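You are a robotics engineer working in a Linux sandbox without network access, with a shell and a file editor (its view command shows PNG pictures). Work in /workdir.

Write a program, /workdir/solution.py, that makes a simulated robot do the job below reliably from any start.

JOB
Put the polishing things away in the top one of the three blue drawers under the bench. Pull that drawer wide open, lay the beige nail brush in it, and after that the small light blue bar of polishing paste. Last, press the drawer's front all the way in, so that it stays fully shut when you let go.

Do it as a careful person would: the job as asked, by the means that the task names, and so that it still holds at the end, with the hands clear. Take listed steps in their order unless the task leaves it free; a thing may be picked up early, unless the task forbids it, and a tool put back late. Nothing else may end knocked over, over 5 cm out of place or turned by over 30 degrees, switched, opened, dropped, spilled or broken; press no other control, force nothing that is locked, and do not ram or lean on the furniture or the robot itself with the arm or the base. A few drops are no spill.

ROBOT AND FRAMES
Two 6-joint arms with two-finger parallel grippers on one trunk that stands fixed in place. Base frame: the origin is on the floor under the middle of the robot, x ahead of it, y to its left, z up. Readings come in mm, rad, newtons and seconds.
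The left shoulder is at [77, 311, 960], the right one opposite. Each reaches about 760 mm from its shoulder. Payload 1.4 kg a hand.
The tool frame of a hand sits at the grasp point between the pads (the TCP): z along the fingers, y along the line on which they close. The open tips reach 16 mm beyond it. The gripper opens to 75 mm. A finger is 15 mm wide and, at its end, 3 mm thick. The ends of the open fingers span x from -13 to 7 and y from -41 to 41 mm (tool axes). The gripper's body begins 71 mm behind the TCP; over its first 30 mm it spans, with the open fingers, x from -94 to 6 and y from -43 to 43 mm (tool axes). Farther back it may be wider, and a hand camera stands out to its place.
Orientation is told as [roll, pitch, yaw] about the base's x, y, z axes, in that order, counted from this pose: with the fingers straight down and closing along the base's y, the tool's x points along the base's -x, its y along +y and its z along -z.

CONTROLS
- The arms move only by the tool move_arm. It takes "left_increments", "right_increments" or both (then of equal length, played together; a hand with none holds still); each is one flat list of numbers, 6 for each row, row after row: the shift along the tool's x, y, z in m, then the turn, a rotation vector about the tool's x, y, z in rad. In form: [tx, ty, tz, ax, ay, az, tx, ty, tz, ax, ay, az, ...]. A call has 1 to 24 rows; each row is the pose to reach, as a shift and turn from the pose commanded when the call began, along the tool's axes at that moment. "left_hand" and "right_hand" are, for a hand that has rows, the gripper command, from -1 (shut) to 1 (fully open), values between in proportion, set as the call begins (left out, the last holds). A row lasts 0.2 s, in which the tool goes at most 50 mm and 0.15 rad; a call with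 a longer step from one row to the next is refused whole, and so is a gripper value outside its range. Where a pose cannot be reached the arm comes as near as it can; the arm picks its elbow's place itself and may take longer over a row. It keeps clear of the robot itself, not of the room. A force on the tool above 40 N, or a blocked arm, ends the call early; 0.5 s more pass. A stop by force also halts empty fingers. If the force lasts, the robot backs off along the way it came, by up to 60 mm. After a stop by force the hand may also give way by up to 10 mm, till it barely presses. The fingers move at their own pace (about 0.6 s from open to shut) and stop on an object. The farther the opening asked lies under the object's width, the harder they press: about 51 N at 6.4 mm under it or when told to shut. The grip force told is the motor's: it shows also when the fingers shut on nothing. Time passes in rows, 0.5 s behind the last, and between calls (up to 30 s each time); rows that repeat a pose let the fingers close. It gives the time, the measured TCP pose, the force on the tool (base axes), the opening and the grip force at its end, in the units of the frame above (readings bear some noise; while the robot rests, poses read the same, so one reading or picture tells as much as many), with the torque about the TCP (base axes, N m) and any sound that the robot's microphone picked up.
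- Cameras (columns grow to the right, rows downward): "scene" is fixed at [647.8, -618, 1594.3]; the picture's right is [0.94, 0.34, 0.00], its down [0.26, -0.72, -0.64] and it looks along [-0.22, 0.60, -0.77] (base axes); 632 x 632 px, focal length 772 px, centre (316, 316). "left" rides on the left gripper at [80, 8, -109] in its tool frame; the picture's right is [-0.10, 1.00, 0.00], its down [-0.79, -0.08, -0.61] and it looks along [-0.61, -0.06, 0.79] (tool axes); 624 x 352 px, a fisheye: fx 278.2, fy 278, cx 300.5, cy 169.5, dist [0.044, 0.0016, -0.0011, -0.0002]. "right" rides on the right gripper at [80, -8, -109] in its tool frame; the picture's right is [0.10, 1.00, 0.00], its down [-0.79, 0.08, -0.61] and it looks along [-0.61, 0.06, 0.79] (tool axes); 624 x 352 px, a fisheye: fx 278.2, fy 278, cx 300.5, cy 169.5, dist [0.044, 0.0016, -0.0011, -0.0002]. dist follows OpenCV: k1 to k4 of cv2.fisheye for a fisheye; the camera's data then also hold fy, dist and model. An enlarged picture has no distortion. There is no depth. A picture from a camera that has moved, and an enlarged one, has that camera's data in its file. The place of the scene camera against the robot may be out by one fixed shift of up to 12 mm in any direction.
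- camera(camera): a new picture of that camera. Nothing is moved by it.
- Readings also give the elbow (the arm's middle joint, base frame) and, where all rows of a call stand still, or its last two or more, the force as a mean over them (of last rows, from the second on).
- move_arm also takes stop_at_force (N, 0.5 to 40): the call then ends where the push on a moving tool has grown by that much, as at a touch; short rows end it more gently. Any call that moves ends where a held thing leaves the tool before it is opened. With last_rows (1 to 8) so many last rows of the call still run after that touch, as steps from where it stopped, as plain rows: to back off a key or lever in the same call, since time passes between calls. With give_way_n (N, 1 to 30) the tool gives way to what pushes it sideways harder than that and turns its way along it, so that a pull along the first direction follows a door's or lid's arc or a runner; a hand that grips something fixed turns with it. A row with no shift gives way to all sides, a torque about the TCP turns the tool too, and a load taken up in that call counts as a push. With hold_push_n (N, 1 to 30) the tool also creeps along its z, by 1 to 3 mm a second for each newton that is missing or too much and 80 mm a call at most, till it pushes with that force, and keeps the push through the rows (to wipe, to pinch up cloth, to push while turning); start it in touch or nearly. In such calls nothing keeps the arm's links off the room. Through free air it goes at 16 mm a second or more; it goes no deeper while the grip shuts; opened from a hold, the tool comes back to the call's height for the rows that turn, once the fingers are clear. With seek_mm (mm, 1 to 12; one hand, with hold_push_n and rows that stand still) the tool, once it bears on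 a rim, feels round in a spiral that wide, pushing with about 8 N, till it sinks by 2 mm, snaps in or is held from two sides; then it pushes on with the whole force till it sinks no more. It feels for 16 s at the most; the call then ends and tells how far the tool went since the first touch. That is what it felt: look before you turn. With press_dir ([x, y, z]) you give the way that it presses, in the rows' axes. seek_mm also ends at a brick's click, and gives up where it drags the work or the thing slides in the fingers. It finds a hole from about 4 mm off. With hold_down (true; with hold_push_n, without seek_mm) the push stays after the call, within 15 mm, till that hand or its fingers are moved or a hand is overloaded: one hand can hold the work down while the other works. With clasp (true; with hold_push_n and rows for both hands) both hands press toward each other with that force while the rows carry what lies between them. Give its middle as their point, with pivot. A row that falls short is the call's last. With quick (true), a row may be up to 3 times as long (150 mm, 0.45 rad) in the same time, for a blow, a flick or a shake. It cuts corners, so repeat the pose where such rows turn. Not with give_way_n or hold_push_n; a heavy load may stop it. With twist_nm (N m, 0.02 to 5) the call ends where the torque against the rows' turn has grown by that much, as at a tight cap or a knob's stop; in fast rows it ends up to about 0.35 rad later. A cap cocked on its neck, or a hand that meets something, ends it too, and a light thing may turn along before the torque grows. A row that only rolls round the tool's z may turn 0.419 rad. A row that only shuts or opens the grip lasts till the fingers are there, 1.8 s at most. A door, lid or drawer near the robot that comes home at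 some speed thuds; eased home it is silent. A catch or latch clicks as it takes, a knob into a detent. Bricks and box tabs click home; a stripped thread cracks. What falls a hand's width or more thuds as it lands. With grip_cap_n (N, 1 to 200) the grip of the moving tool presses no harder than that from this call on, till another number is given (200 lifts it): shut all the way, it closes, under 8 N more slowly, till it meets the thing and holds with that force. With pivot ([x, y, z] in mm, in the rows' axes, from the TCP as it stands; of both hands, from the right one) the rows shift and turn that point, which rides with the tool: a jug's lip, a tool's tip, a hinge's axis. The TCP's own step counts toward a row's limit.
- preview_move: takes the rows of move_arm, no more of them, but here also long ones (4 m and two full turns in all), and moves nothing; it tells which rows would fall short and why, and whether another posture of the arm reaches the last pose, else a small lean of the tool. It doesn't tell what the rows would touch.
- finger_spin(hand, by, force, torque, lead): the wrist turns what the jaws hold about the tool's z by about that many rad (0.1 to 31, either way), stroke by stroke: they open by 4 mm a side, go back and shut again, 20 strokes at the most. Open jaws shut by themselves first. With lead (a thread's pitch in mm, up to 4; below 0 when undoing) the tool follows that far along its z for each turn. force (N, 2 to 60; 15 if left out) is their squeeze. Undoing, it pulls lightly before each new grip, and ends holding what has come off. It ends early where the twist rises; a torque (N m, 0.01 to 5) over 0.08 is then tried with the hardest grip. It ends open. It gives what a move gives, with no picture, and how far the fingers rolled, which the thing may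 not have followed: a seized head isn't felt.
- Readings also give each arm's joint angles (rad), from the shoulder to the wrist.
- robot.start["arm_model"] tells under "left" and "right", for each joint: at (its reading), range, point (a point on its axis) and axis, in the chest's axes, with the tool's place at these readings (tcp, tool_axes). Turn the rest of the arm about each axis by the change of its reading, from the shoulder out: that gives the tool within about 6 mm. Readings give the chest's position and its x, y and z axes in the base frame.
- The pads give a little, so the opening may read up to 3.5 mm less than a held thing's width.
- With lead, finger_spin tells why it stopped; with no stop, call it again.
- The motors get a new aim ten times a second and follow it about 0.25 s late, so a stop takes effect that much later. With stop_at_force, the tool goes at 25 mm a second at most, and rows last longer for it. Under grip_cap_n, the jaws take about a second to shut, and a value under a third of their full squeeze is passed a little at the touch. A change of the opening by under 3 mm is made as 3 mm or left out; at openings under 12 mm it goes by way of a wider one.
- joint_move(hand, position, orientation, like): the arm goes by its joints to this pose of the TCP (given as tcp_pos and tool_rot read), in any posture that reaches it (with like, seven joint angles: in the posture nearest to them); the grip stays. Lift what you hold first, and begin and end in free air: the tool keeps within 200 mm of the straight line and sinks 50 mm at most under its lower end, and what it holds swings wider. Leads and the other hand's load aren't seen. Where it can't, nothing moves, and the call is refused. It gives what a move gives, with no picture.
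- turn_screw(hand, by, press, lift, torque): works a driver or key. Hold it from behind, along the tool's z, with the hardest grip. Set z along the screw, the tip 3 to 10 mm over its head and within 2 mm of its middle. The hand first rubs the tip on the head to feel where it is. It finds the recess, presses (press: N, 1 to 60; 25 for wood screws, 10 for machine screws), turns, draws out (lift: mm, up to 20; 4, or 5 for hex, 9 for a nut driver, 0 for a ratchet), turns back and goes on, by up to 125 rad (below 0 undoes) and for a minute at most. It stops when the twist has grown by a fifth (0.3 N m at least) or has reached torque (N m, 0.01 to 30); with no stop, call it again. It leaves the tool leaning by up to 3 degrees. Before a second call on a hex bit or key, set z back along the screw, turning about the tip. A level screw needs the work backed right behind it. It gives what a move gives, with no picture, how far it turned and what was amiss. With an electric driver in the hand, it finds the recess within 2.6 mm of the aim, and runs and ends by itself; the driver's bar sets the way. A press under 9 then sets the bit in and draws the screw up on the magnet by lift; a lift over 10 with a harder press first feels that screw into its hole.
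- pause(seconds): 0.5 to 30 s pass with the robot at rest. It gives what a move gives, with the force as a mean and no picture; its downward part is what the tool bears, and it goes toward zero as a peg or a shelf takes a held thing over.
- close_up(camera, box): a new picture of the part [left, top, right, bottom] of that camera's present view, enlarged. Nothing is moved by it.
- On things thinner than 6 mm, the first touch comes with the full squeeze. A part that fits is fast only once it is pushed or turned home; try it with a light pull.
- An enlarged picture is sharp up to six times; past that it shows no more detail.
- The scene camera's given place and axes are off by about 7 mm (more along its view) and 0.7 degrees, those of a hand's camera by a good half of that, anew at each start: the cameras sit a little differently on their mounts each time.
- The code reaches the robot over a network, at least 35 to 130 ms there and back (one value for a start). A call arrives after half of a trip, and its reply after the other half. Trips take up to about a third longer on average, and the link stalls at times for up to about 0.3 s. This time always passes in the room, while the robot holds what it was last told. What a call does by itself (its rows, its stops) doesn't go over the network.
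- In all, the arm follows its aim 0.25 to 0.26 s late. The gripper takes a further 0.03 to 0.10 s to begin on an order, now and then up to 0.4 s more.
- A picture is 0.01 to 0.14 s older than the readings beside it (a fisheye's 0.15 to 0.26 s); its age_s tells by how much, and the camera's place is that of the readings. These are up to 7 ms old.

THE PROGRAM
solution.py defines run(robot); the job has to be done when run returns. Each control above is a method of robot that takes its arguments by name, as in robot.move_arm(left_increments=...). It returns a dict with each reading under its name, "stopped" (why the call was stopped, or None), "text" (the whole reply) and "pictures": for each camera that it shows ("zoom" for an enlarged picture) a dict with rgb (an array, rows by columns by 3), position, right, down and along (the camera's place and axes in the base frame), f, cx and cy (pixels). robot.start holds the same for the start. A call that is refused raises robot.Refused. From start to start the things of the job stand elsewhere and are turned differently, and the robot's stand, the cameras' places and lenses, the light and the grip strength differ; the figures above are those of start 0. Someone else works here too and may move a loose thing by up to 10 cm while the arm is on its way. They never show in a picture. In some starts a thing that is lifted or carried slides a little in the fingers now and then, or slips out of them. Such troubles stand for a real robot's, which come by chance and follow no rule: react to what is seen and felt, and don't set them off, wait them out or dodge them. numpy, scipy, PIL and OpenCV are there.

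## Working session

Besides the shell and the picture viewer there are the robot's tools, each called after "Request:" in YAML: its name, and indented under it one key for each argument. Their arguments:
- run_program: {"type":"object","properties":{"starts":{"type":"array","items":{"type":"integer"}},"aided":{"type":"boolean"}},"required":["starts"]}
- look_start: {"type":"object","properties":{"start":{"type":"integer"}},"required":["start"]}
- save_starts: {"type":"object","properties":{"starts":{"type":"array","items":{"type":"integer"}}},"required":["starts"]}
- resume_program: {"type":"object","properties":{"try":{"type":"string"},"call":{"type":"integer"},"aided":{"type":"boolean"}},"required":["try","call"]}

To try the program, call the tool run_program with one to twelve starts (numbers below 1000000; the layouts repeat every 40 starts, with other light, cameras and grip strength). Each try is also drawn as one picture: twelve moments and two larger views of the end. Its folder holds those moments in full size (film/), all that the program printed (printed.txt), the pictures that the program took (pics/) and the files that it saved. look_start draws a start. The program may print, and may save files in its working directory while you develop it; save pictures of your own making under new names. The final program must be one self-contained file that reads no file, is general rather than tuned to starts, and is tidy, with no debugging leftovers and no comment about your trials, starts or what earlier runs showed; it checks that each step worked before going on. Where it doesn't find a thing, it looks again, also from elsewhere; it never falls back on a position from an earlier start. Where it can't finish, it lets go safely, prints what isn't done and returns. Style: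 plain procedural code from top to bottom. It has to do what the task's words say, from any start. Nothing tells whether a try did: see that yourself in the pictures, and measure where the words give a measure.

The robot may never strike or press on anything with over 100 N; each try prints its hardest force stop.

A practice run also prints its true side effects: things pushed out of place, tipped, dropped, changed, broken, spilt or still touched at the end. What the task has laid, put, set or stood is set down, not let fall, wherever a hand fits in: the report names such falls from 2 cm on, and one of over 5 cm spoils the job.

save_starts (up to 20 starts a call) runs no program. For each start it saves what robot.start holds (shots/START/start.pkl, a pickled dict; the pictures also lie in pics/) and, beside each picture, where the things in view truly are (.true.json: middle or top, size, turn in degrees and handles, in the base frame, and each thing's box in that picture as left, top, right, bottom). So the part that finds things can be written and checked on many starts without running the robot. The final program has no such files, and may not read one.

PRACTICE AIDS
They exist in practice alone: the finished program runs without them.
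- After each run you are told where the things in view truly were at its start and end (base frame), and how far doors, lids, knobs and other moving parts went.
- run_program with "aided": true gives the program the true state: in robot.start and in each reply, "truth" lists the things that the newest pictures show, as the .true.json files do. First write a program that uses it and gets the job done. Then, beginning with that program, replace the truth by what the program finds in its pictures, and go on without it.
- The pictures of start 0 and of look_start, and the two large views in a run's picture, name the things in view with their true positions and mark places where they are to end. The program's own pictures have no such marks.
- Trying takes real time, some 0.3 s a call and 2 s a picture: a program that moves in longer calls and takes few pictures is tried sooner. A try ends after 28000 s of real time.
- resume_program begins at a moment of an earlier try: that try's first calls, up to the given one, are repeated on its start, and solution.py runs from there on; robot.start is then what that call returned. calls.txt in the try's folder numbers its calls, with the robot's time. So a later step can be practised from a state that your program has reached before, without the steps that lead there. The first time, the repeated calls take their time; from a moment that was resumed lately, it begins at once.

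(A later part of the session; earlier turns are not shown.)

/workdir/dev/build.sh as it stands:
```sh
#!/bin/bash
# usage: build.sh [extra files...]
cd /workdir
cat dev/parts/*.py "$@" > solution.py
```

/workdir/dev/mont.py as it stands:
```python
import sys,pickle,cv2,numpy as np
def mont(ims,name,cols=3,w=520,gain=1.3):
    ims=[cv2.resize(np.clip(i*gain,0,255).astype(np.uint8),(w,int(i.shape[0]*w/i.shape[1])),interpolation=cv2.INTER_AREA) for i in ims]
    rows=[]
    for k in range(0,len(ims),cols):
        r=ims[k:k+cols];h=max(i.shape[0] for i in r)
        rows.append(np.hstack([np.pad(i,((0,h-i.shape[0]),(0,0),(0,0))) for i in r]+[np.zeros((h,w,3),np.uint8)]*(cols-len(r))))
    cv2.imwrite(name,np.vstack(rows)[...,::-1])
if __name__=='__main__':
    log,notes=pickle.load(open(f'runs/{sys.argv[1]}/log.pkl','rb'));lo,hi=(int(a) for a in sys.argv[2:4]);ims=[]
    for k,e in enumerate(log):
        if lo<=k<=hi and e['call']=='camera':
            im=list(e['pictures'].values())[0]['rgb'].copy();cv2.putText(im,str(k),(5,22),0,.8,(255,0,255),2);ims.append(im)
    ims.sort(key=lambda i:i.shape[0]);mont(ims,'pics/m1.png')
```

```bash
cd /workdir; cat dev/parts/i_move*; cat dev/logwrap.py; cat dev/show.sh
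```

```text
# -------------------------------------------------------- finding the things

def note_things(job, view, name, enough):
    """Note where a view shows the things that are yet to be laid. Tells whether this one was among them."""
    found = {}
    for each in SIZE.keys() - set(job["laid"]):
        floors = (DRAWER_FLOOR, BENCH_TOP) if each in job["handled"] else (BENCH_TOP,)
        score, place = max((find_thing(job, view, each, floor) for floor in floors), key=lambda pair: pair[0])
        if score > (enough if each == name else 0.75):
            found[each] = place
    job["things"].update(found)
    return name in found


def aim_into_drawer(job, hand):
    return aim_at(job, hand, from_bench(job, [FRONT_BACK + 135 - job["out"], 0, DRAWER_FLOOR]), 330, bench_yaw(job), 0.1)


def nearer_first(target):
    return sorted(HANDS, key=lambda hand: np.linalg.norm(target - ARM_ROOT[hand]))


def overviews(job):
    """Views of the bench and the drawer, one after another: the scene camera's, then the hands'."""
    rest_both(job)
    yield look(job, "scene")
    for aside in (100, None, 300, -100, 480):
        target = from_bench(job, [90, aside or 0, BENCH_TOP])
        for hand in nearer_first(target):
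            if aim_at(job, hand, target, 300, bench_yaw(job), 0.6) if aside else aim_into_drawer(job, hand):
                yield look(job, hand)


def look_closely(job, name):
    """Look at a thing from nearby, with the hand that can best take it. Gives that hand, or None if it wasn't seen."""
    target, plan = job["things"][name][:3] + SIZE[name][2] / 2 * UP, plan_taking(job, name, dict.fromkeys(HANDS, 0.0))
    hand = plan.get("hand", nearer_first(target)[0])
    yaw, lean = heading(target - ARM_ROOT[hand]), 0.9
    if "hand" in plan and "push" not in plan:
        yaw, lean = yaw_of(plan["pose"]), min(lean_of(plan["pose"]), 0.9)
    for distance, aside, leaning in ((210, 0.0, lean), (280, 0.4, 0.5), (280, -0.4, 0.5)):
        if aim_at(job, hand, target, distance, yaw + aside, leaning) and note_things(job, look(job, hand), name, 0.55):
            return hand
    return None


def seek(job, name):
    """Find a thing, where it was last seen or else anywhere, and look at it closely. Gives the hand that did."""
    hand = name in job["things"] and look_closely(job, name)
    views = overviews(job)
    while not hand:
        job["things"].pop(name, None)
        view = next(views, None)
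        if view is None:
            raise Trouble("the %s was not found" % name)
        hand = note_things(job, view, name, 0.5) and look_closely(job, name)
    return hand


def seen_off(job, hand, name, limit):
    """Look from where the hand is at a thing. Gives how far off its noted place it lies, or None if it isn't there."""
    place, view = job["things"][name], look(job, hand)
    score, seen = best_fit(view, name, floor_of(place), lambda appearance: fit_thing(view, appearance, place))
    DEBUG("still", round(score, 2), (seen - place)[:3] @ job["bench"][1], np.degrees([seen[3] - place[3]]))
    there = score > 0.45 and np.linalg.norm((seen - place)[:3]) < limit and abs(seen[3] - place[3]) < limit / 60
    return (seen - place)[:3] if there else None


# --------------------------------------------------------- moving the things

def holds(job, hand, name):
    return SIZE[name][2] - 5 < opening_of(job, hand) < SIZE[name][1] + 4


def let_go(job, hand, opening, way_out):
    """Open the fingers without a jerk and take them off the thing."""
    relax(job, hand)
    nudge(job, hand, opening=opening)
    go_straight(job, hand, way_out, 12)


def come_down(job, hand, pose):
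    """From just above, bring the fingertips down beside a thing. Tells whether they got down."""
    def height():
        return true_pose(job, hand)[0][2] - pose[0][2]

    settle(job, hand, raised(pose, np.clip(height(), 26, 34)), 2.0)
    for _ in range(3):
        if height() > 9:
            if nudge(job, hand, pose[0] - true_pose(job, hand)[0], step=7) or job["reading"][hand + "_wrist_force"][2] > 13:
                DEBUG("!! landed", height(), job["reading"][hand + "_wrist_force"])
                return False
    settle(job, hand, pose, 2.0)
    DEBUG("down", (true_pose(job, hand)[0] - pose[0]) @ job["bench"][1], job["reading"][hand + "_wrist_force"])
    return height() < 8


def shove(job, plan):
    """From above a thing, bring the shut fingertips down to it and move it along the planned path."""
    hand, start = plan["hand"], plan["pose"]
    if come_down(job, hand, start):
        place, axes = job["command"][hand]
        if not play(job, hand, (place + plan["push"], np.repeat(axes[None], len(plan["push"]), 0)), step=5):
            lag = start[0] + plan["push"][-1] - true_pose(job, hand)[0]
            DEBUG("lag", lag @ job["bench"][1], job["reading"][hand + "_wrist_force"])
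            nudge(job, hand, np.clip(lag, -12, 12) * [1, 1, 0], step=5)
    relax(job, hand)
    go_straight(job, hand, withdrawn(true_pose(job, hand), ABOVE), 10)


def pick_up(job, name, plan):
    """From above a thing, grip it and lift it. Tells whether it is then held."""
    hand, grasp = plan["hand"], plan["pose"]
    if come_down(job, hand, grasp):
        nudge(job, hand, opening=0, grip_cap_n=FIRM_GRIP)
        nudge(job, hand)
    DEBUG("gripped", opening_of(job, hand), job["reading"][hand + "_grasp_force"], TRUTH(job, hand, name))
    if holds(job, hand, name):
        go_straight(job, hand, raised(grasp, 50), 10)
    DEBUG("lifted", opening_of(job, hand), TRUTH(job, hand, name))
    if holds(job, hand, name):
        return True
    DEBUG("!! not held", opening_of(job, hand), TRUTH(job, hand, name))
    let_go(job, hand, FULL_OPENING, raised(grasp, ABOVE + 20))
    return False


def set_down(job, hand, name, touch, pose):
    """Let the held thing's low end touch, then let it swivel in a light grip until it lies flat, and let go."""
    settle(job, hand, raised(touch, 10))
    DEBUG("over", opening_of(job, hand), TRUTH(job, hand, name))
    nudge(job, hand, touch[0] - true_pose(job, hand)[0], step=5)
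    nudge(job, hand, opening=0, grip_cap_n=LIGHT_GRIP)
    DEBUG("touch", opening_of(job, hand), job["reading"][hand + "_grasp_force"], TRUTH(job, hand, name))
    nudge(job, hand, pose[0] - true_pose(job, hand)[0], step=5)
    settle(job, hand, raised(pose, -2))
    DEBUG("laid", opening_of(job, hand), (true_pose(job, hand)[0] - pose[0]) @ job["bench"][1], job["reading"][hand + "_wrist_force"], TRUTH(job, hand, name))
    let_go(job, hand, SIZE[name][1] + 22, withdrawn(pose, 70))


def lay_in_drawer(job, name, plan, places):
    """Carry the thing in the hand to one of the places and set it down there. Tells whether it stayed in the hand."""
    hand, grasp = plan["hand"], plan["pose"]
    length, width, height = SIZE[name]
    middle = job["things"].pop(name)[:3] + height / 2 * UP - grasp[0]
    spine = middle + np.linspace(-0.5, 0.5, 4)[:, None] * (length - width) * level(yaw_of(grasp))
    load = spine @ grasp[1], np.hypot(width, height) / 2
    for touch, pose, place in places + [(grasp, grasp, None)]:
        path = find_way(job, hand, withdrawn(touch, 40), width, load)
        DEBUG("way", path is not None)
        stopped = path is None or follow(job, hand, path, step=22) or go_straight(job, hand, withdrawn(touch, 12), 8)
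        if not holds(job, hand, name):
            DEBUG("!! slipped", opening_of(job, hand), to_bench(job, true_pose(job, hand)[0]), TRUTH(job, hand, name))
            return False
        if not stopped:
            set_down(job, hand, name, touch, pose)
            if place is not None:
                job["things"][name] = place
            return place is not None
    here = true_pose(job, hand)
    under = BENCH_TOP if to_bench(job, here[0])[0] > BENCH_EDGE else DRAWER_FLOOR
    low = raised(here, under + height / 2 - here[0][2])
    set_down(job, hand, name, low, low)
    raise Trouble("there is no clear way for the %s" % name)


def approach(job, name, plan):
    """Bring the hand just above its planned pose. If the thing is still there, correct the plan and tell so.

    From there, a thing may show badly. One that was found at the same place twice counts as still there.
    """
    hand, place = plan["hand"], job["things"][name]
    if not travel(job, hand, raised(plan["pose"], ABOVE), shut="push" in plan):
        return False
    go_straight(job, hand, raised(plan["pose"], 42), 10)
    DEBUG("above", (true_pose(job, hand)[0] - plan["pose"][0]) @ job["bench"][1])
    off = seen_off(job, hand, name, 18)
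    if off is None:
        same, job["doubted"] = np.linalg.norm(place[:3] - job["doubted"]) < 10, place[:3].copy()
        return same
    place[:3] += off * [0.8, 0.8, 0.5]
    plan["pose"] = plan["pose"][0] + off * [0.8, 0.8, 0.5], plan["pose"][1]
    return True


def put_away(job, name):
    """Take a thing from wherever it lies and lay it in the open drawer.

    If it has slipped into the drawer, it is taken up again and set down, as far as a hand fits in beside it.
    """
    placed, tries_in_drawer = False, 0
    for attempt in range(15):
        hand = seek(job, name)
        plan = plan_taking(job, name, {each: (each != hand) * (3 + attempt) for each in HANDS})
        DEBUG("plan", DESC(job, name, plan), TRUTH(job, hand, name))
        if floor_of(job["things"][name]) == DRAWER_FLOOR:
            tries_in_drawer += 1
            if placed or not plan or tries_in_drawer > 4:
                DEBUG("!! left as it is", placed, tries_in_drawer)
                break
        if plan.get("hand") != hand:
            continue
        places = [] if "push" in plan else plan_places(job, name, plan)
        if not approach(job, name, plan):
            continue
        job["handled"].add(name)
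        if "push" in plan:
            shove(job, plan)
            DEBUG("pushed", TRUTH(job, hand, name))
            job["things"][name] = plan["after"]
            continue
        placed = pick_up(job, name, plan) and lay_in_drawer(job, name, plan, places)
        DEBUG("after", TRUTH(job, hand, name))
        off = seen_off(job, hand, name, 30) if placed else None
        if off is not None:
            job["things"][name][:3] += off
            break
    else:
        raise Trouble("the %s could not be put in the drawer" % name)
    job["laid"].append(name)


def get_ready(job):
    """Find the drawers, and learn where the hands truly are against them."""
    find_bench(job)
    rest_both(job)
    if not any([learn_arm(job, hand) for hand in HANDS]):
        raise Trouble("the blue drawers were not seen from nearby")


def check_contents(job):
    """See what lies in the open drawer already."""
    for hand in nearer_first(job["bench"][0]):
        if aim_into_drawer(job, hand):
            return see_contents(job, look(job, hand))
    raise Trouble("the inside of the drawer could not be seen")


def stand_back(job):
    """Open both hands and take them out of the way, as far as that can be done."""
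    for hand in HANDS:
        try:
            relax(job, hand)
            nudge(job, hand, opening=FULL_OPENING)
            if job["bench"] is not None:
                rest(job, hand)
        except (Trouble, job["robot"].Refused) as trouble:
            print("The %s hand stays where it is: %s." % (hand, trouble))


def run(robot):
    job = new_job(robot)
    to_do = ["pull the top drawer wide open", "lay the nail brush in it", "lay the polishing paste in it", "press it shut"]
    try:
        get_ready(job)
        open_drawer(job)
        to_do.pop(0)
        check_contents(job)
        put_away(job, BRUSH)
        to_do.pop(0)
        put_away(job, PASTE)
        to_do.pop(0)
        shut_drawer(job)
        print("The nail brush and the polishing paste are in the top drawer, and it is shut.")
    except (Trouble, robot.Refused) as trouble:
        print("Stopped: %s. Not done: %s." % (trouble, "; ".join(to_do)))
    stand_back(job)

import pickle as _pickle, time as _time, copy as _copy
_W=[None]
def DEBUG(*a): print('%3d'%(len(_W[0].log)-1),*a)
_NAME={BRUSH:'nail brush',PASTE:'polishing paste bar'}
def _truth(job): return {t['name']:t for t in job['reading'].get('truth',[])}
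def OUT(job): return _truth(job).get('top drawer',{}).get('now','')
def TRUTH(job,hand,name):
    t=_truth(job).get(_NAME[name])
    if not t: return ''
    d=[u for u in job['robot'].start['truth'] if u['name']=='top drawer'][0];n=unit(-np.array(d['axis']));B=np.stack([n,np.cross(UP,n),UP],1);o=np.array(d['handles'][0])*[1,1,0]
    c=(np.array(t['centre'])-o)@B
    return 'true %s rel %s yaw-tool %.0f tilt %s z %s'%(c,(from_bench(job,c)-true_pose(job,hand)[0])@about('z',yaw_of(true_pose(job,hand))),(t['yaw']-np.degrees(yaw_of(true_pose(job,hand)))+90)%180-90,t['tilt'],t['foot_top_z'])
class _Logged:
    def __init__(s,robot):
        s._r=robot;s.start=robot.start;s.Refused=robot.Refused;s.log=[dict(robot.start,call='start',args={})];s.notes=[]
    def __getattr__(s,n):
        f=getattr(s._r,n)
        def g(**kw):
            r=f(**kw);d=dict(r,call=n,args=kw);s.log.append(d)
            if r.get('stopped'): print('!! [call %d %s stopped: %s]'%(len(s.log)-1,n,r['stopped']))
            for k in r:
                if ('sound' in k or 'heard' in k) and (r[k]!='thud' or r['left_gripper_width']>5 and r['right_gripper_width']>5): print('!! [call %d %s: %s]'%(len(s.log)-1,k,r[k]))
            return r
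        return g
    def note(s,**kw): s.notes.append(dict(kw,at=len(s.log)-1))
_run=run
_locate=locate
def locate(job,view,out_spread=0.5):
    job['robot'].note(kind='locate',job=_copy.deepcopy({k:v for k,v in job.items() if k not in('robot','reading','mount votes')}),eye=view['eye'],out_spread=out_spread)
    return _locate(job,view,out_spread)
def run(robot):
    import io,contextlib,traceback
    w=_W[0]=_Logged(robot);np.set_printoptions(precision=1,suppress=True,linewidth=200,legacy='1.25')
    buf=io.StringIO()
    try:
        with contextlib.redirect_stdout(buf): _run(w)
    except Exception: buf.write('!! '+traceback.format_exc()[-900:].replace('\n','\n!! '))
    finally:
        _pickle.dump((w.log,w.notes),open('log.pkl','wb'));open('debug.txt','w').write(buf.getvalue())
        print('\n'.join(l[:220] for l in buf.getvalue().splitlines() if '!!' in l[:7] or not l[:3].strip().isdigit())[-1800:],'calls',len(w.log))
def DESC(job,name,pl):
    if 'hand' not in pl: return 'NONE'
    at='at %s %.0f'%(to_bench(job,job['things'][name][:3]).round(),np.degrees(job['things'][name][3]-bench_yaw(job)))
    if 'push' in pl: return f"PUSH {pl['hand']} cost {pl['cost']:.1f} {np.r_[(pl['after']-job['things'][name])[:3]@job['bench'][1],np.degrees([pl['after'][3]-job['things'][name][3],lean_of(pl['pose'])])].round()} {at}"
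    g=pl['pose'];sk=(np.degrees(yaw_of(g)-job['things'][name][3])+90)%180-90
    return f"{pl['hand']} cost {pl['cost']:.1f} lean {np.degrees(lean_of(g)):.0f} skew {sk:.0f} along {pl['along']:.0f} {at}"
#!/bin/bash
# show.sh RUN pattern starts...
r=$1;p=$2;shift;shift
for s in "$@"; do echo "== $s"; grep -E "$p" /workdir/runs/${r}_start$s/debug.txt | cut -c1-175; done
```

```bash
cd /workdir; dev/build.sh dev/logwrap.py; python3 -m py_compile solution.py && echo ok
```

```text
ok
```

Request:
run_program:
  starts: [131,247,251,218,170,210,253,293,166,174,161,167]

```text
start 131: the program ran to its end; ended at 227 s after 127 calls; force stops 0; side effects: none; picture: runs/022_start131/film.png
truly, at the start (base frame, mm): top drawer middle [826.0, -65.0, 612.0], slid to 0.0 (shut 0.0, open 320.0); nail brush middle [746.0, 18.0, 797.0], turned 2.0 degrees; polishing paste bar middle [714.0, 233.0, 789.0], turned -4.0 degrees
truly, at the end (base frame, mm): top drawer middle [826.0, -65.0, 612.0], slid to -0.0 (shut 0.0, open 320.0); nail brush middle [951.0, 7.0, 596.0], turned 0.0 degrees; drawer top top [860.0, -65.0, 579.0], turned -90.0 degrees; polishing paste bar middle [802.0, -123.0, 588.0], turned -76.0 degrees
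truly, parts that move: top drawer slides from 0 (shut) to 320 (open) mm: 0 at the start, 0 to 319 on the way, -0 at the end; middle drawer slides from 0 (shut) to 320 (open) mm: 0 at the start, 0 to 0 on the way, 0 at the end; kitchen scale tare button slides from 0 (shut) to 2 (open) mm: -0 at the start, -0 to -0 on the way, -0 at the end; curing box door turns from 0 (shut) to 115 (open) degrees: 0 at the start, 0 to 0 on the way, 0 at the end; start button slides from 0 (shut) to 3 (open) mm: -0 at the start, -0 to -0 on the way, -0 at the end
The nail brush and the polishing paste are in the top drawer, and it is shut. calls 128

start 247: the program ran to its end; ended at 257 s after 140 calls; force stops 0; side effects: none; picture: runs/022_start247/film.png
truly, at the start (base frame, mm): top drawer middle [826.0, -15.0, 612.0], slid to 0.0 (shut 0.0, open 320.0); nail brush middle [697.0, 198.0, 797.0], turned -118.0 degrees; polishing paste bar middle [765.0, 156.0, 789.0], turned 81.0 degrees
truly, at the end (base frame, mm): top drawer middle [826.0, -15.0, 612.0], slid to -0.0 (shut 0.0, open 320.0)
truly, parts that move: top drawer slides from 0 (shut) to 320 (open) mm: 0 at the start, 0 to 316.8 on the way, -0 at the end; middle drawer slides from 0 (shut) to 320 (open) mm: 0 at the start, 0 to 0 on the way, 0 at the end; kitchen scale tare button slides from 0 (shut) to 2 (open) mm: -0 at the start, -0 to -0 on the way, -0 at the end; curing box door turns from 0 (shut) to 115 (open) degrees: 0 at the start, 0 to 0 on the way, 0 at the end; start button slides from 0 (shut) to 3 (open) mm: -0 at the start, -0 to -0 on the way, -0 at the end
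The nail brush and the polishing paste are in the top drawer, and it is shut. calls 141

start 251: the program ran to its end; ended at 230 s after 132 calls; force stops 0; side effects: none; picture: runs/022_start251/film.png
truly, at the start (base frame, mm): top drawer middle [826.0, -65.0, 612.0], slid to 0.0 (shut 0.0, open 320.0); nail brush middle [746.0, 18.0, 797.0], turned 2.0 degrees; polishing paste bar middle [714.0, 233.0, 789.0], turned -4.0 degrees
truly, at the end (base frame, mm): top drawer middle [826.0, -65.0, 612.0], slid to -0.0 (shut 0.0, open 320.0); nail brush middle [952.0, 8.0, 596.0], turned -1.0 degrees; drawer top top [860.0, -65.0, 579.0], turned -90.0 degrees; polishing paste bar middle [801.0, -121.0, 588.0], turned -74.0 degrees
truly, parts that move: top drawer slides from 0 (shut) to 320 (open) mm: 0 at the start, 0 to 316.7 on the way, -0 at the end; middle drawer slides from 0 (shut) to 320 (open) mm: 0 at the start, 0 to 0 on the way, 0 at the end; curing box door turns from 0 (shut) to 115 (open) degrees: 0 at the start, 0 to 0 on the way, 0 at the end; start button slides from 0 (shut) to 3 (open) mm: -0 at the start, -0 to -0 on the way, -0 at the end
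The nail brush and the polishing paste are in the top drawer, and it is shut. calls 133

start 218: the program ran to its end; ended at 232 s after 129 calls; force stops 0; side effects: none; picture: runs/022_start218/film.png
truly, at the start (base frame, mm): top drawer middle [776.0, -65.0, 612.0], slid to 0.0 (shut 0.0, open 320.0); nail brush middle [691.0, -36.0, 797.0], turned 69.0 degrees; polishing paste bar middle [651.0, 216.0, 789.0], turned 176.0 degrees
truly, at the end (base frame, mm): top drawer middle [776.0, -65.0, 612.0], slid to -0.0 (shut 0.0, open 320.0)
truly, parts that move: top drawer slides from 0 (shut) to 320 (open) mm: 0 at the start, 0 to 313.8 on the way, -0 at the end; middle drawer slides from 0 (shut) to 320 (open) mm: 0 at the start, 0 to 0 on the way, 0 at the end; kitchen scale tare button slides from 0 (shut) to 2 (open) mm: -0 at the start, -0 to -0 on the way, -0 at the end; start button slides from 0 (shut) to 3 (open) mm: -0 at the start, -0 to -0 on the way, -0 at the end; curing box door turns from 0 (shut) to 115 (open) degrees: 0 at the start, 0 to 0 on the way, 0 at the end
The nail brush and the polishing paste are in the top drawer, and it is shut. calls 130

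start 170: the program ran to its end; ended at 258 s after 139 calls; force stops 0; side effects: none; picture: runs/022_start170/film.png
truly, at the start (base frame, mm): top drawer middle [876.0, -65.0, 612.0], slid to 0.0 (shut 0.0, open 320.0); nail brush middle [732.0, -12.0, 797.0], turned -75.0 degrees; polishing paste bar middle [738.0, 123.0, 789.0], turned 104.0 degrees
truly, at the end (base frame, mm): top drawer middle [876.0, -65.0, 612.0], slid to -0.0 (shut 0.0, open 320.0); nail brush middle [998.0, 22.0, 596.0], turned -21.0 degrees; drawer top top [910.0, -65.0, 579.0], turned -90.0 degrees; polishing paste bar middle [833.0, -96.0, 588.0], turned 105.0 degrees
truly, parts that move: top drawer slides from 0 (shut) to 320 (open) mm: 0 at the start, 0 to 315.8 on the way, -0 at the end; middle drawer slides from 0 (shut) to 320 (open) mm: 0 at the start, 0 to 0 on the way, 0 at the end; kitchen scale tare button slides from 0 (shut) to 2 (open) mm: -0 at the start, -0 to -0 on the way, -0 at the end; start button slides from 0 (shut) to 3 (open) mm: -0 at the start, -0 to -0 on the way, -0 at the end; curing box door turns from 0 (shut) to 115 (open) degrees: 0 at the start, 0 to 0 on the way, 0 at the end
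The nail brush and the polishing paste are in the top drawer, and it is shut. calls 140

start 210: the program ran to its end; ended at 273 s after 145 calls; force stops 0; side effects: none; picture: runs/022_start210/film.png
truly, at the start (base frame, mm): top drawer middle [876.0, -65.0, 612.0], slid to 0.0 (shut 0.0, open 320.0); nail brush middle [732.0, -12.0, 797.0], turned -75.0 degrees; polishing paste bar middle [738.0, 123.0, 789.0], turned 104.0 degrees
truly, at the end (base frame, mm): top drawer middle [876.0, -65.0, 612.0], slid to -0.0 (shut 0.0, open 320.0); drawer top top [910.0, -65.0, 579.0], turned -90.0 degrees; polishing paste bar middle [832.0, -105.0, 588.0], turned 105.0 degrees
truly, parts that move: top drawer slides from 0 (shut) to 320 (open) mm: 0 at the start, 0 to 318.9 on the way, -0 at the end; middle drawer slides from 0 (shut) to 320 (open) mm: 0 at the start, 0 to 0 on the way, 0 at the end; kitchen scale tare button slides from 0 (shut) to 2 (open) mm: -0 at the start, -0 to -0 on the way, -0 at the end; start button slides from 0 (shut) to 3 (open) mm: -0 at the start, -0 to -0 on the way, -0 at the end; curing box door turns from 0 (shut) to 115 (open) degrees: 0 at the start, 0 to 0 on the way, 0 at the end
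The nail brush and the polishing paste are in the top drawer, and it is shut. calls 146

start 253: the program ran to its end; ended at 305 s after 146 calls; force stops 0; side effects: none; picture: runs/022_start253/film.png
truly, at the start (base frame, mm): top drawer middle [726.0, -65.0, 612.0], slid to 0.0 (shut 0.0, open 320.0); nail brush middle [722.0, 98.0, 797.0], turned -136.0 degrees; polishing paste bar middle [637.0, 111.0, 789.0], turned -105.0 degrees
truly, at the end (base frame, mm): top drawer middle [726.0, -65.0, 612.0], slid to 0.0 (shut 0.0, open 320.0)
truly, parts that move: top drawer slides from 0 (shut) to 320 (open) mm: 0 at the start, 0 to 312 on the way, 0 at the end; middle drawer slides from 0 (shut) to 320 (open) mm: 0 at the start, 0 to 0 on the way, 0 at the end; curing box door turns from 0 (shut) to 115 (open) degrees: 0 at the start, 0 to 0 on the way, 0 at the end; start button slides from 0 (shut) to 3 (open) mm: -0 at the start, -0 to -0 on the way, -0 at the end; kitchen scale tare button slides from 0 (shut) to 2 (open) mm: -0 at the start, -0 to -0 on the way, -0 at the end; tooth box lid turns from 0 (shut) to 170 (open) degrees: -0 at the start, -0 to -0 on the way, -0 at the end
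The nail brush and the polishing paste are in the top drawer, and it is shut. calls 147

start 293: the program ran to its end; ended at 272 s after 136 calls; force stops 0; side effects: none; picture: runs/022_start293/film.png
truly, at the start (base frame, mm): top drawer middle [726.0, -65.0, 612.0], slid to 0.0 (shut 0.0, open 320.0); nail brush middle [722.0, 98.0, 797.0], turned -136.0 degrees; polishing paste bar middle [637.0, 111.0, 789.0], turned -105.0 degrees
truly, at the end (base frame, mm): top drawer middle [726.0, -65.0, 612.0], slid to -0.0 (shut 0.0, open 320.0)
truly, parts that move: top drawer slides from 0 (shut) to 320 (open) mm: 0 at the start, 0 to 313.7 on the way, -0 at the end; middle drawer slides from 0 (shut) to 320 (open) mm: 0 at the start, 0 to 0 on the way, 0 at the end; curing box door turns from 0 (shut) to 115 (open) degrees: 0 at the start, 0 to 0 on the way, 0 at the end; start button slides from 0 (shut) to 3 (open) mm: -0 at the start, -0 to -0 on the way, -0 at the end; kitchen scale tare button slides from 0 (shut) to 2 (open) mm: -0 at the start, -0 to -0 on the way, -0 at the end
The nail brush and the polishing paste are in the top drawer, and it is shut. calls 137

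start 166: the program ran to its end; ended at 248 s after 119 calls; force stops 0; side effects: none; picture: runs/022_start166/film.png
truly, at the start (base frame, mm): top drawer middle [771.0, 114.0, 612.0], slid to 0.0 (shut 0.0, open 320.0); nail brush middle [622.0, 218.0, 797.0], turned 2.0 degrees; polishing paste bar middle [665.0, 133.0, 789.0], turned -149.0 degrees; torch head middle [361.0, 746.0, 917.0], turned -65.0 degrees; alcohol torch middle [361.0, 746.0, 844.0], turned -65.0 degrees; wax stick middle [520.0, 723.0, 785.0], turned -72.0 degrees; wax spatula middle [498.0, 753.0, 790.0], turned -85.0 degrees; wax stick middle [534.0, 731.0, 786.0], turned -75.0 degrees; lower wax rim middle [363.0, 841.0, 805.0], turned 7.0 degrees; lower jaw cast middle [363.0, 846.0, 792.0], turned 7.0 degrees
truly, at the end (base frame, mm): top drawer middle [771.0, 114.0, 612.0], slid to -0.0 (shut 0.0, open 320.0); nail brush middle [767.0, 277.0, 596.0], turned 45.0 degrees; torch head middle [361.0, 746.0, 917.0], turned -65.0 degrees; alcohol torch middle [361.0, 746.0, 844.0], turned -65.0 degrees; lower wax rim middle [363.0, 841.0, 805.0], turned 7.0 degrees
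truly, parts that move: top drawer slides from 0 (shut) to 320 (open) mm: 0 at the start, 0 to 318.1 on the way, -0 at the end; middle drawer slides from 0 (shut) to 320 (open) mm: 0 at the start, 0 to 0 on the way, 0 at the end; tooth box lid turns from 0 (shut) to 170 (open) degrees: -0 at the start, -0 to -0 on the way, -0 at the end; tooth box lid turns from 0 (shut) to 170 (open) degrees: -0 at the start, -0 to -0 on the way, -0 at the end; tooth box lid turns from 0 (shut) to 170 (open) degrees: -0 at the start, -0 to -0 on the way, -0 at the end; curing box door turns from 0 (shut) to 115 (open) degrees: 0 at the start, 0 to 0 on the way, 0 at the end; tooth box lid turns from 0 (shut) to 170 (open) degrees: -0 at the start, -0 to -0 on the way, -0 at the end; start button slides from 0 (shut) to 3 (open) mm: -0 at the start, -0 to -0 on the way, -0 at the end
The nail brush and the polishing paste are in the top drawer, and it is shut. calls 120

start 174: the program ran to its end; ended at 339 s after 169 calls; force stops 0; side effects: none; picture: runs/022_start174/film.png
truly, at the start (base frame, mm): top drawer middle [771.0, 114.0, 612.0], slid to 0.0 (shut 0.0, open 320.0); nail brush middle [721.0, 145.0, 797.0], turned 108.0 degrees; polishing paste bar middle [495.0, 224.0, 789.0], turned -46.0 degrees; torch head middle [361.0, 746.0, 917.0], turned -65.0 degrees; alcohol torch middle [361.0, 746.0, 844.0], turned -65.0 degrees; wax stick middle [520.0, 723.0, 785.0], turned -72.0 degrees; wax spatula middle [498.0, 753.0, 790.0], turned -85.0 degrees; wax stick middle [533.0, 731.0, 786.0], turned -75.0 degrees; lower wax rim middle [363.0, 841.0, 805.0], turned 7.0 degrees; lower jaw cast middle [362.0, 846.0, 792.0], turned 7.0 degrees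; spirit lamp middle [451.0, 826.0, 802.0], turned -45.0 degrees
truly, at the end (base frame, mm): top drawer middle [771.0, 114.0, 612.0], slid to -0.0 (shut 0.0, open 320.0); nail brush middle [869.0, 129.0, 596.0], turned 44.0 degrees; polishing paste bar middle [784.0, 48.0, 588.0], turned 135.0 degrees; torch head middle [361.0, 746.0, 917.0], turned -65.0 degrees; alcohol torch middle [361.0, 746.0, 844.0], turned -65.0 degrees; lower wax rim middle [363.0, 841.0, 805.0], turned 7.0 degrees
truly, parts that move: top drawer slides from 0 (shut) to 320 (open) mm: 0 at the start, 0 to 320 on the way, -0 at the end; middle drawer slides from 0 (shut) to 320 (open) mm: 0 at the start, 0 to 0 on the way, 0 at the end; tooth box lid turns from 0 (shut) to 170 (open) degrees: -0 at the start, -0 to -0 on the way, -0 at the end; tooth box lid turns from 0 (shut) to 170 (open) degrees: -0 at the start, -0 to -0 on the way, -0 at the end; tooth box lid turns from 0 (shut) to 170 (open) degrees: -0 at the start, -0 to -0 on the way, -0 at the end; tooth box lid turns from 0 (shut) to 170 (open) degrees: -0 at the start, -0 to -0 on the way, -0 at the end; dial turns from 0 (shut) to 355 (open) degrees: 0 at the start, 0 to 0 on the way, 0 at the end; curing box door turns from 0 (shut) to 115 (open) degrees: 0 at the start, 0 to 0 on the way, 0 at the end
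The nail brush and the polishing paste are in the top drawer, and it is shut. calls 170

start 161: the program ran to its end; ended at 257 s after 141 calls; force stops 0; side effects: none; picture: runs/022_start161/film.png
truly, at the start (base frame, mm): top drawer middle [876.0, -65.0, 612.0], slid to 0.0 (shut 0.0, open 320.0); nail brush middle [736.0, 57.0, 797.0], turned -84.0 degrees; polishing paste bar middle [775.0, 225.0, 789.0], turned -40.0 degrees
truly, at the end (base frame, mm): top drawer middle [876.0, -65.0, 612.0], slid to -0.0 (shut 0.0, open 320.0); nail brush middle [882.0, -125.0, 596.0], turned -64.0 degrees; polishing paste bar middle [820.0, -67.0, 589.0], turned -95.0 degrees
truly, parts that move: top drawer slides from 0 (shut) to 320 (open) mm: 0 at the start, 0 to 318.5 on the way, -0 at the end; middle drawer slides from 0 (shut) to 320 (open) mm: 0 at the start, 0 to 0 on the way, 0 at the end; curing box door turns from 0 (shut) to 115 (open) degrees: 0 at the start, 0 to 0 on the way, 0 at the end
The nail brush and the polishing paste are in the top drawer, and it is shut. calls 142

start 167: the program ran to its end; ended at 585 s after 341 calls; force stops 0; side effects: none; picture: runs/022_start167/film.png
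truly, at the start (base frame, mm): top drawer middle [826.0, -15.0, 612.0], slid to 0.0 (shut 0.0, open 320.0); nail brush middle [697.0, 198.0, 797.0], turned -118.0 degrees; polishing paste bar middle [765.0, 156.0, 789.0], turned 81.0 degrees
truly, at the end (base frame, mm): top drawer middle [515.0, -15.0, 612.0], slid to 310.5 (shut 0.0, open 320.0); nail brush middle [456.0, -66.0, 596.0], turned 75.0 degrees; drawer top top [549.0, -15.0, 579.0], turned -90.0 degrees; polishing paste bar middle [745.0, 164.0, 789.0], turned 64.0 degrees
truly, parts that move: top drawer slides from 0 (shut) to 320 (open) mm: 0 at the start, 0 to 310.5 on the way, 310.5 at the end; middle drawer slides from 0 (shut) to 320 (open) mm: 0 at the start, 0 to 0 on the way, 0 at the end; kitchen scale tare button slides from 0 (shut) to 2 (open) mm: -0 at the start, -0 to -0 on the way, -0 at the end; curing box door turns from 0 (shut) to 115 (open) degrees: 0 at the start, 0 to 0 on the way, 0 at the end; start button slides from 0 (shut) to 3 (open) mm: -0 at the start, -0 to -0 on the way, -0 at the end
Stopped: the bar of polishing paste could not be put in the drawer. Not done: lay the polishing paste in it; press it shut. calls 342
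```

```bash
cd /workdir; dev/show.sh 022 "plan |pushed|!!|lag|down|gripped" 167; dev/show.sh 022 "plan |!!" 247 170 210 253 293 166 174 161
```

```text
== 167
 48 plan left cost 3.6 lean 64 skew -16 along 0 at [ 53. 220. 781.] 63 
 57 down [-0.4  1.7 -0.2] [-3.5, 1.7, 2.0]
 59 gripped 36.9 17.3 
 78 plan PUSH left cost 11.6 [-90.  40.   0.   0.  64.] at [118. 172. 783.] 80 
 84 down [-0.4  0.4 -1.4] [-11.1, 0.9, 2.9]
 85 lag [-1.6  0.1 10.2] [5.4, -1.3, -2.5]
 88 pushed 
 92 plan PUSH left cost 8.4 [-60.  40.   0.   0.  59.] at [100. 187. 782.] 66 
104 down [ 3.4 -1.2  1.9] [9.2, -1.0, -0.1]
105 lag [-0.5  5.3  6.2] [6.7, -2.2, -1.3]
108 pushed 
111 plan PUSH left cost 8.4 [-60.  40.   0.   0.  59.] at [100. 184. 782.] 66 
117 down [0.7 1.2 1.2] [-7.7, 0.4, 2.2]
118 lag [-3.4  1.   7. ] [7.7, -3.1, -1.6]
121 pushed 
124 plan PUSH left cost 8.4 [-60.  40.   0.   0.  59.] at [100. 184. 783.] 66 
135 down [ 2.9 -0.4  3.1] [14.4, -3.4, -0.8]
136 lag [-1.7  4.8  5.2] [6.9, -2.5, -1.4]
139 pushed 
142 plan PUSH left cost 8.5 [-60.  40.   0.   0.  59.] at [102. 185. 782.] 66 
155 down [1.7 0.6 1.5] [-2.2, 0.5, 1.8]
156 lag [-3.8  3.2  6.6] [7.0, -2.0, -1.5]
159 pushed 
162 plan PUSH left cost 8.5 [-60.  40.   0.   0.  59.] at [100. 183. 782.] 66 
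174 down [ 3.5 -0.7  3.3] [3.3, -1.2, 2.3]
175 lag [-7.4  6.2  5. ] [6.5, -2.6, -1.0]
178 pushed 
181 plan PUSH left cost 8.4 [-60.  40.   0.   0.  59.] at [101. 183. 783.] 66 
186 down [-0.2  0.5  1.8] [-9.6, 2.2, 2.5]
187 lag [-2.2  0.4  5.9] [9.8, -2.4, -3.0]
190 pushed 
193 plan PUSH left cost 8.6 [-60.  40.   0.   0.  59.] at [101. 183. 782.] 67 
204 down [ 1.9 -1.1  1.6] [-12.2, 3.6, 3.4]
205 lag [-3.2  6.5  6.5] [7.0, -2.2, -2.2]
208 pushed 
211 plan PUSH left cost 8.5 [-60.  40.   0.   0.  59.] at [100. 184. 783.] 67 
222 down [ 2.1 -1.9  0.8] [-10.0, 1.6, 2.8]
223 lag [-2.   4.   7.1] [6.7, -2.6, -1.4]
226 pushed 
229 plan PUSH left cost 8.5 [-60.  40.   0.   0.  59.] at [101. 183. 783.] 67 
238 down [ 2.8 -0.   2.2] [2.5, -0.1, 2.3]
239 lag [-4.2  3.6  6.1] [8.1, -1.9, -2.1]
242 pushed 
245 plan PUSH left cost 8.5 [-60.  40.   0.   0.  59.] at [101. 184. 783.] 66 
256 down [ 1.6 -0.2  1.9] [4.6, -2.1, 0.4]
257 lag [-0.2  5.2  6.3] [6.7, -2.2, -2.0]
260 pushed 
263 plan PUSH left cost 8.6 [-60.  40.   0.   0.  59.] at [101. 184. 783.] 67 
274 down [ 1.1 -0.1  1.5] [-3.0, 1.1, 1.8]
275 lag [-2.8  6.8  6.4] [6.3, -2.1, -1.7]
278 pushed 
281 plan PUSH left cost 8.5 [-60.  40.   0.   0.  59.] at [101. 184. 782.] 66 
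293 down [ 2.  -1.7  3. ] [13.3, -2.0, -1.6]
294 lag [0.8 4.6 6.1] [7.3, -1.8, -1.8]
297 pushed 
300 plan PUSH left cost 8.5 [-60.  40.   0.   0.  59.] at [100. 183. 783.] 66 
312 down [ 2.4 -0.5  2. ] [3.2, 0.1, 0.5]
313 lag [-1.   4.8  6.2] [6.6, -2.7, -1.8]
316 pushed 
319 plan PUSH left cost 8.5 [-60.  40.   0.   0.  59.] at [100. 184. 783.] 66 
332 down [ 2.2 -0.6  1.7] [-4.7, 1.1, 2.4]
333 lag [-5.8  4.6  6.9] [3.4, -2.0, 0.5]
336 pushed 
== 247
 46 plan left cost 4.3 lean 76 skew -16 along -8 at [ 55. 219. 782.] 63 
 75 plan PUSH left cost 11.7 [-90.  40.   0.   0.  64.] at [118. 176. 781.] 81 
 90 plan left cost 1.4 lean 52 skew 16 along 0 at [ 47. 197. 783.] 120 
== 170
 44 plan PUSH right cost 12.5 [24. 17.  0. 36. 74.] at [ 35.  57. 783.] 107 
 63 plan left cost 13.3 lean 76 skew 16 along -38 at [ 72.  72. 780.] 138 
 90 plan left cost 7.7 lean 76 skew 32 along -11 at [ 44. 183. 781.] 103 
== 210
 45 plan PUSH right cost 11.1 [24. 17.  0. 36. 74.] at [ 36.  57. 782.] 106 
 61 plan left cost 12.1 lean 76 skew 16 along -38 at [ 74.  66. 780.] 138 
 66 plan left cost 12.1 lean 80 skew 16 along -38 at [ 73.  64. 779.] 139 
 94 plan left cost 6.5 lean 72 skew 32 along -6 at [ 38. 174. 781.] 103 
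== 253
 50 plan PUSH left cost 14.1 [ 14. -26.   0. -36.  59.] at [180. 163. 781.] 46 
 66 plan left cost 5.5 lean 52 skew -16 along -30 at [186. 138. 782.] 14 
 93 plan left cost 2.1 lean 45 skew 24 along 0 at [ 90. 174. 780.] 74 
== 293
 55 plan left cost 11.7 lean 52 skew -32 along -23 at [180. 167. 783.] 44 
 83 plan left cost 2.0 lean 45 skew 24 along 0 at [ 88. 174. 780.] 75 
== 166
 42 plan left cost 7.0 lean 44 skew 0 along 0 at [194. 209. 781.] -42 
 47 plan left cost 7.0 lean 44 skew 0 along 0 at [222. 228. 782.] -40 
 74 plan right cost 5.4 lean 68 skew 8 along -28 at [125.  89. 784.] -15 
== 174
 44 plan PUSH left cost 18.2 [-90.  40.   0.   0.  54.] at [155.  35. 777.] 62 
 50 plan PUSH left cost 23.5 [-90.  40.   0.   0.  59.] at [114. -31. 778.] 63 
 70 plan right cost 0.7 lean 64 skew -8 along 0 at [ 40.  32. 780.] 28 
100 plan PUSH left cost 3.2 [-27.  13.   0. -50.  24.] at [ 60. 266. 779.] 89 
119 plan right cost 0.9 lean 56 skew -16 along 0 at [ 31. 286. 782.] 64 
== 161
 45 plan PUSH left cost 11.7 [17.  5.  0. 22. 79.] at [ 43. 120. 781.] 96 
 62 plan left cost 7.7 lean 76 skew 24 along -23 at [ 52. 130. 781.] 113 
 91 plan left cost 10.2 lean 68 skew 16 along -6 at [ 75. 292. 784.] 139 
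```

```bash
cd /workdir; cat dev/t19.py; cat dev/t20.py; python3 dev/t19.py 022_start167 left 104 121
```

```text
exec(open('/workdir/dev/env.py').read())
run,hand,lo,hi=sys.argv[1],sys.argv[2],int(sys.argv[3]),int(sys.argv[4])
job,log=job_at(run,lo)
for k in range(lo,hi+1):
    e=log[k]
    if 'left_tcp_pos' not in e: print(k,e['call']);continue
    job['reading']=e;inc=e['args'].get(hand+'_increments')
    P=read_pose(job,hand)
    print(k,'rows',len(inc)//6 if inc else None,'last(base)',(P[1]@np.array(inc[-6:-3])*1000).round(1) if inc else '',to_bench(job,true_pose(job,hand)[0]).round(1),'F',np.array(e[hand+'_wrist_force']),'w',e[hand+'_gripper_width'],'spare %.0f'%joint_angles(hand,P)[1],{a:b for a,b in e['args'].items() if 'incr' not in a},e['stopped'] or '')
exec(open('/workdir/dev/env.py').read())
run=sys.argv[1];ks=[int(a) for a in sys.argv[2:]]
ims=[]
for k,job,v,osp in replay(run):
    if k in ks:
        locate(job,v,osp);im=v['rgb'].copy()
        for n,p in job['things'].items(): draw_thing(im,v,n,p)
        ims.append(cv2.resize(im,(624,352)) if im.shape[0]!=352 else im)
while len(ims)%2: ims.append(0*ims[0])
cv2.imwrite('pics/m1.png',np.vstack([np.hstack(ims[i:i+2]) for i in range(0,len(ims),2)])[...,::-1])
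104 rows 1 last(base) [-2.9 -0.4 -1.2] [ 93.2 182.4 812.9] F [ 9.2 -1.  -0.1] w 0.0 spare 22 {} 
105 rows 17 last(base) [-59.1  40.6 -12.6] [ 30.3 218.3 794.8] F [ 6.7 -2.2 -1.3] w 0.0 spare 88 {} 
106 rows 2 last(base) [-0.4  5.3 -0.1] [ 29.4 220.6 794.4] F [ 5.3 -1.5 -1.1] w 0.0 spare 89 {} 
107 rows 1 last(base) [ 6.2 -9.3  7. ] [ 29.2 217.5 794.7] F [-0.9  0.9 -1.2] w 0.0 spare 89 {} 
108 rows 7 last(base) [-29.7   2.3  52.3] [  1.1 223.7 842.8] F [10.2 -1.1 -4.3] w 0.0 spare 116 {} 
109 rows 11 last(base) [ 20.2 -29.1  12. ] [ -5.7 188.2 864.5] F [-8.6  3.8  0.1] w 0.0 spare 37 {} 
110 rows 1 last(base) [0. 0. 0.] [ -5.5 189.  864.9] F [ 3.1 -1.4 -0.3] w 75.0 spare 37 {'left_hand': 1.0} 
111 camera
112 rows 9 last(base) [ 69.1 -68.9  24.2] [ 94.2 181.3 874.8] F [ 8.7 -2.4 -0.5] w 15.0 spare 12 {'left_hand': -1.0} 
113 rows 2 last(base) [  0.2  -0.1 -18. ] [ 94.2 181.  863.4] F [-1.5 -0.5  1.7] w 0.0 spare 15 {} 
114 camera
115 rows 1 last(base) [ -2.9   1.4 -12. ] [ 91.7 181.6 850.6] F [ 8.4 -3.   0.6] w 0.0 spare 17 {} 
116 rows 1 last(base) [-1.   1.  -3.9] [ 90.6 183.7 845.9] F [ 1.4 -0.9  0. ] w 0.0 spare 18 {} 
117 rows 5 last(base) [  0.   -0.8 -34.1] [ 91.1 184.1 813. ] F [-7.7  0.4  2.2] w 0.0 spare 19 {} 
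118 rows 17 last(base) [-59.6  40.3 -11.2] [ 33.8 221.8 794.8] F [ 7.7 -3.1 -1.6] w 0.0 spare 84 {} 
119 rows 1 last(base) [-3.4  1.  -0. ] [ 30.5 224.1 794.9] F [ 6.3 -1.9 -1.4] w 0.0 spare 87 {} 
120 rows 1 last(base) [ 4.5 -2.9  1.3] [ 30.7 223.8 794.6] F [-5.5  0.9  1.4] w 0.0 spare 87 {} 
121 rows 6 last(base) [-29.1   4.5  51.9] [  3.7 227.4 840.9] F [ 6.3 -1.3 -3.6] w 0.0 spare 112 {} 
```

```bash
cd /workdir; python3 dev/t20.py 022_start167 111 114 81 91; dev/show.sh 022 "find|still|above" 167 | sed -n 1,40p
```

```text
== 167
 45 find scene nail 780.0 100 [ 49.7 196.  778.8] [61.9]
 45 find scene bar  780.0 90 [116.5 155.9 778.6] [81.8]
 48 find left nail 780.0 100 [ 53.2 219.6 781.4] [62.9]
 48 find left bar  780.0 100 [120.8 175.5 782. ] [82.5]
 50 above [ 1.8 -3.4 52.9]
 51 still 0.65 [-2.7  4.1 -2.6] [3.3]
 74 still 0.97 [0.7 1.6 2.4] [0.7]
 78 find left bar  780.0 100 [117.8 171.9 782.5] [80.]
 80 above [ 1.5 -1.  52.6]
 81 still 1.0 [-1.5  5.1 -3.5] [2.]
 92 find left bar  579.0 0
 92 find left bar  780.0 100 [100.3 186.8 782.2] [66.2]
 94 above [-0.7 -1.5 50.9]
 95 still 0.76 [-4.5 -3.3 -1.6] [-1.]
111 find left bar  579.0 0
111 find left bar  780.0 100 [100.4 184.1 782.4] [66.1]
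113 above [ 0.8 -2.8 51.9]
114 still 0.75 [-3.5 -1.2  0.5] [-4.1]
124 find left bar  579.0 0
124 find left bar  780.0 100 [ 99.7 183.8 782.9] [66.2]
126 above [ 1.7 -3.2 53.1]
127 still 0.73 [-3.4 -2.1 -3.1] [-2.7]
142 find left bar  579.0 0
142 find left bar  780.0 100 [101.6 184.7 782.2] [66.4]
144 above [ 2.1 -2.  50.5]
145 still 0.76 [-3.4 -2.6  0.4] [-1.]
162 find left bar  579.0 0
162 find left bar  780.0 100 [100.4 183.3 782.4] [66.5]
164 above [ 1.2 -0.8 51.3]
165 still 0.73 [-5.  -0.6 -3.4] [-2.3]
181 find left bar  579.0 0
181 find left bar  780.0 100 [100.6 183.4 782.7] [66.]
183 above [ 2.  -2.3 51.1]
184 still 0.76 [-2.7 -1.2  0.5] [-0.5]
193 find left bar  579.0 0
193 find left bar  780.0 100 [101.1 183.1 782.5] [66.6]
195 above [ 1.6 -0.7 53.5]
196 still 0.73 [-3.8 -1.7  0.5] [-3.9]
211 find left bar  579.0 0Traceback (most recent call last):
  File "/workdir/dev/t20.py", line 4, in <module>
    for k,job,v,osp in replay(run):
                       ~~~~~~^^^^^
  File "<string>", line 22, in replay
KeyError: 'right'
```

View /workdir/pics/m1.png

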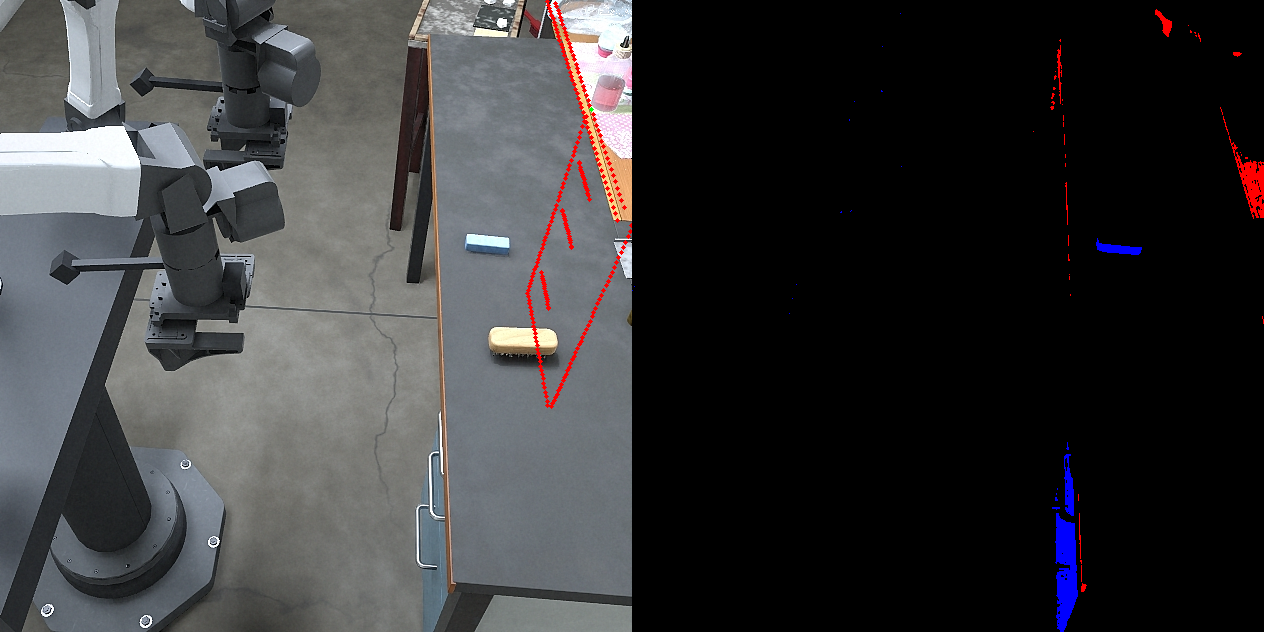

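```bash
cd /workdir; cat dev/env.py
```

```text
import sys,time,pickle,glob,os,types;sys.path.insert(0,'/workdir/dev')
import vis,plot
for _f in sorted(glob.glob('/workdir/dev/parts/*.py')): exec(compile(open(_f).read(),_f,'exec'))
np.set_printoptions(precision=1,suppress=True,linewidth=200)
def fake(start): return types.SimpleNamespace(start=start)
from mont import mont
def overlay(job,v,out):
    im=v['rgb'].copy();cam=v['camera'];m=furniture_marks(to_bench(job,cam[0]),out)
    f,px,ac,iv=find_marks(job,v,cam,m,4);P=project(v,cam,from_bench(job,m[0]));ok=f&(np.abs(((P-px)*ac).sum(1))<1.5)
    for p,a,b in zip(P,ok,iv):
        if b: cv2.circle(im,(int(p[0]),int(p[1])),2,(0,255,0) if a else (255,0,0),-1)
    return im
def replay(run):
    """yield (k, job, view, out_spread) for each located picture"""
    log,notes=pickle.load(open(f'/workdir/runs/{run}/log.pkl','rb'))
    for n in notes:
        if n['kind']!='locate': continue
        k=n['at'];job=dict(n['job']);job['reading']=[e for e in log[:k] if 'left_tcp_pos' in e][-1]
        keep=dict(job['mount shift']);job['mount votes']={h:0. for h in HANDS}
        global learn_mount
        lm=learn_mount;learn_mount=lambda *a:None
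        v=make_view(job,n['eye'],log[k]['pictures'][n['eye']]);learn_mount=lm
        v['truth']={t['name']:t for t in log[k].get('truth',[])};v['log']=log
        yield k,job,v,n['out_spread']
NAME={BRUSH:'nail brush',PASTE:'polishing paste bar'}
def thing_error(job,th,name,p):
    o,B=vis.bench(th);t=th[NAME[name]];c=from_bench(job,(np.array(t['centre'])-o)@B)-[0,0,SIZE[name][2]/2]
    yaw=np.radians(t['yaw'])+turn_between(B,job['bench'][1])[2]
    return np.r_[(p[:3]-c)@job['bench'][1],(np.degrees(p[3]-yaw)+90)%180-90]
def draw_thing(im,v,name,p,lie=0):
    P=project(v,v['camera'],p[:3]+outlines(name)[lie][0]@about('z',p[3]).T);cv2.polylines(im,[cv2.convexHull((P*8-4).astype(np.int32))],True,(255,0,0),1,cv2.LINE_AA,3);return P.mean(0)
VERBOSE=[False]
def DEBUG(*a):
    if VERBOSE[0]: print(*a)
def OUT(job): return ''
def TRUTH(*a): return ''
def job_at(run,k):
    log,notes=pickle.load(open(f'/workdir/runs/{run}/log.pkl','rb'))
    job=dict([n for n in notes if n['kind']=='locate' and n['at']<=k][-1]['job']);job['reading']=[e for e in log[:k+1] if 'left_tcp_pos' in e][-1];job['mount votes']={h:0. for h in HANDS}
    return job,log
def closest(job,hand,pose=None,n=3,skip=0):
    pose=pose or true_pose(job,hand);q,sp=motor_angles(job,hand,pose);c,r=robot_balls(hand,pose,q,opening_of(job,hand));cb=to_bench(job,c)
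    G=[(round(float(g)),'ball%d'%i,'box%d'%j,cb[i].round()) for j,b in enumerate(furniture_boxes(job['out'])) for i,g in enumerate(gaps_to_boxes(cb,r,[b])) if i>=skip]
    G+=[(round(float(g)),'ball%d'%i,'own%d'%j,c[i].round()) for j,b in enumerate(own_boxes(hand)) for i,g in enumerate(gaps_to_boxes(c,r,[b]))]
    return sorted(G,key=lambda g:g[0])[:n],round(float(sp))
```

```bash
cd /workdir; sed -i "s/        k=n\['at'\];job=dict(n\['job'\]);job\['reading'\]/        k=n['at']\n        if n['eye'] not in log[k].get('pictures',{}): continue\n        job=dict(n['job']);job['reading']/" dev/env.py; python3 dev/t20.py 022_start167 111 114 81 92 && echo fine
```

```text
fine
```

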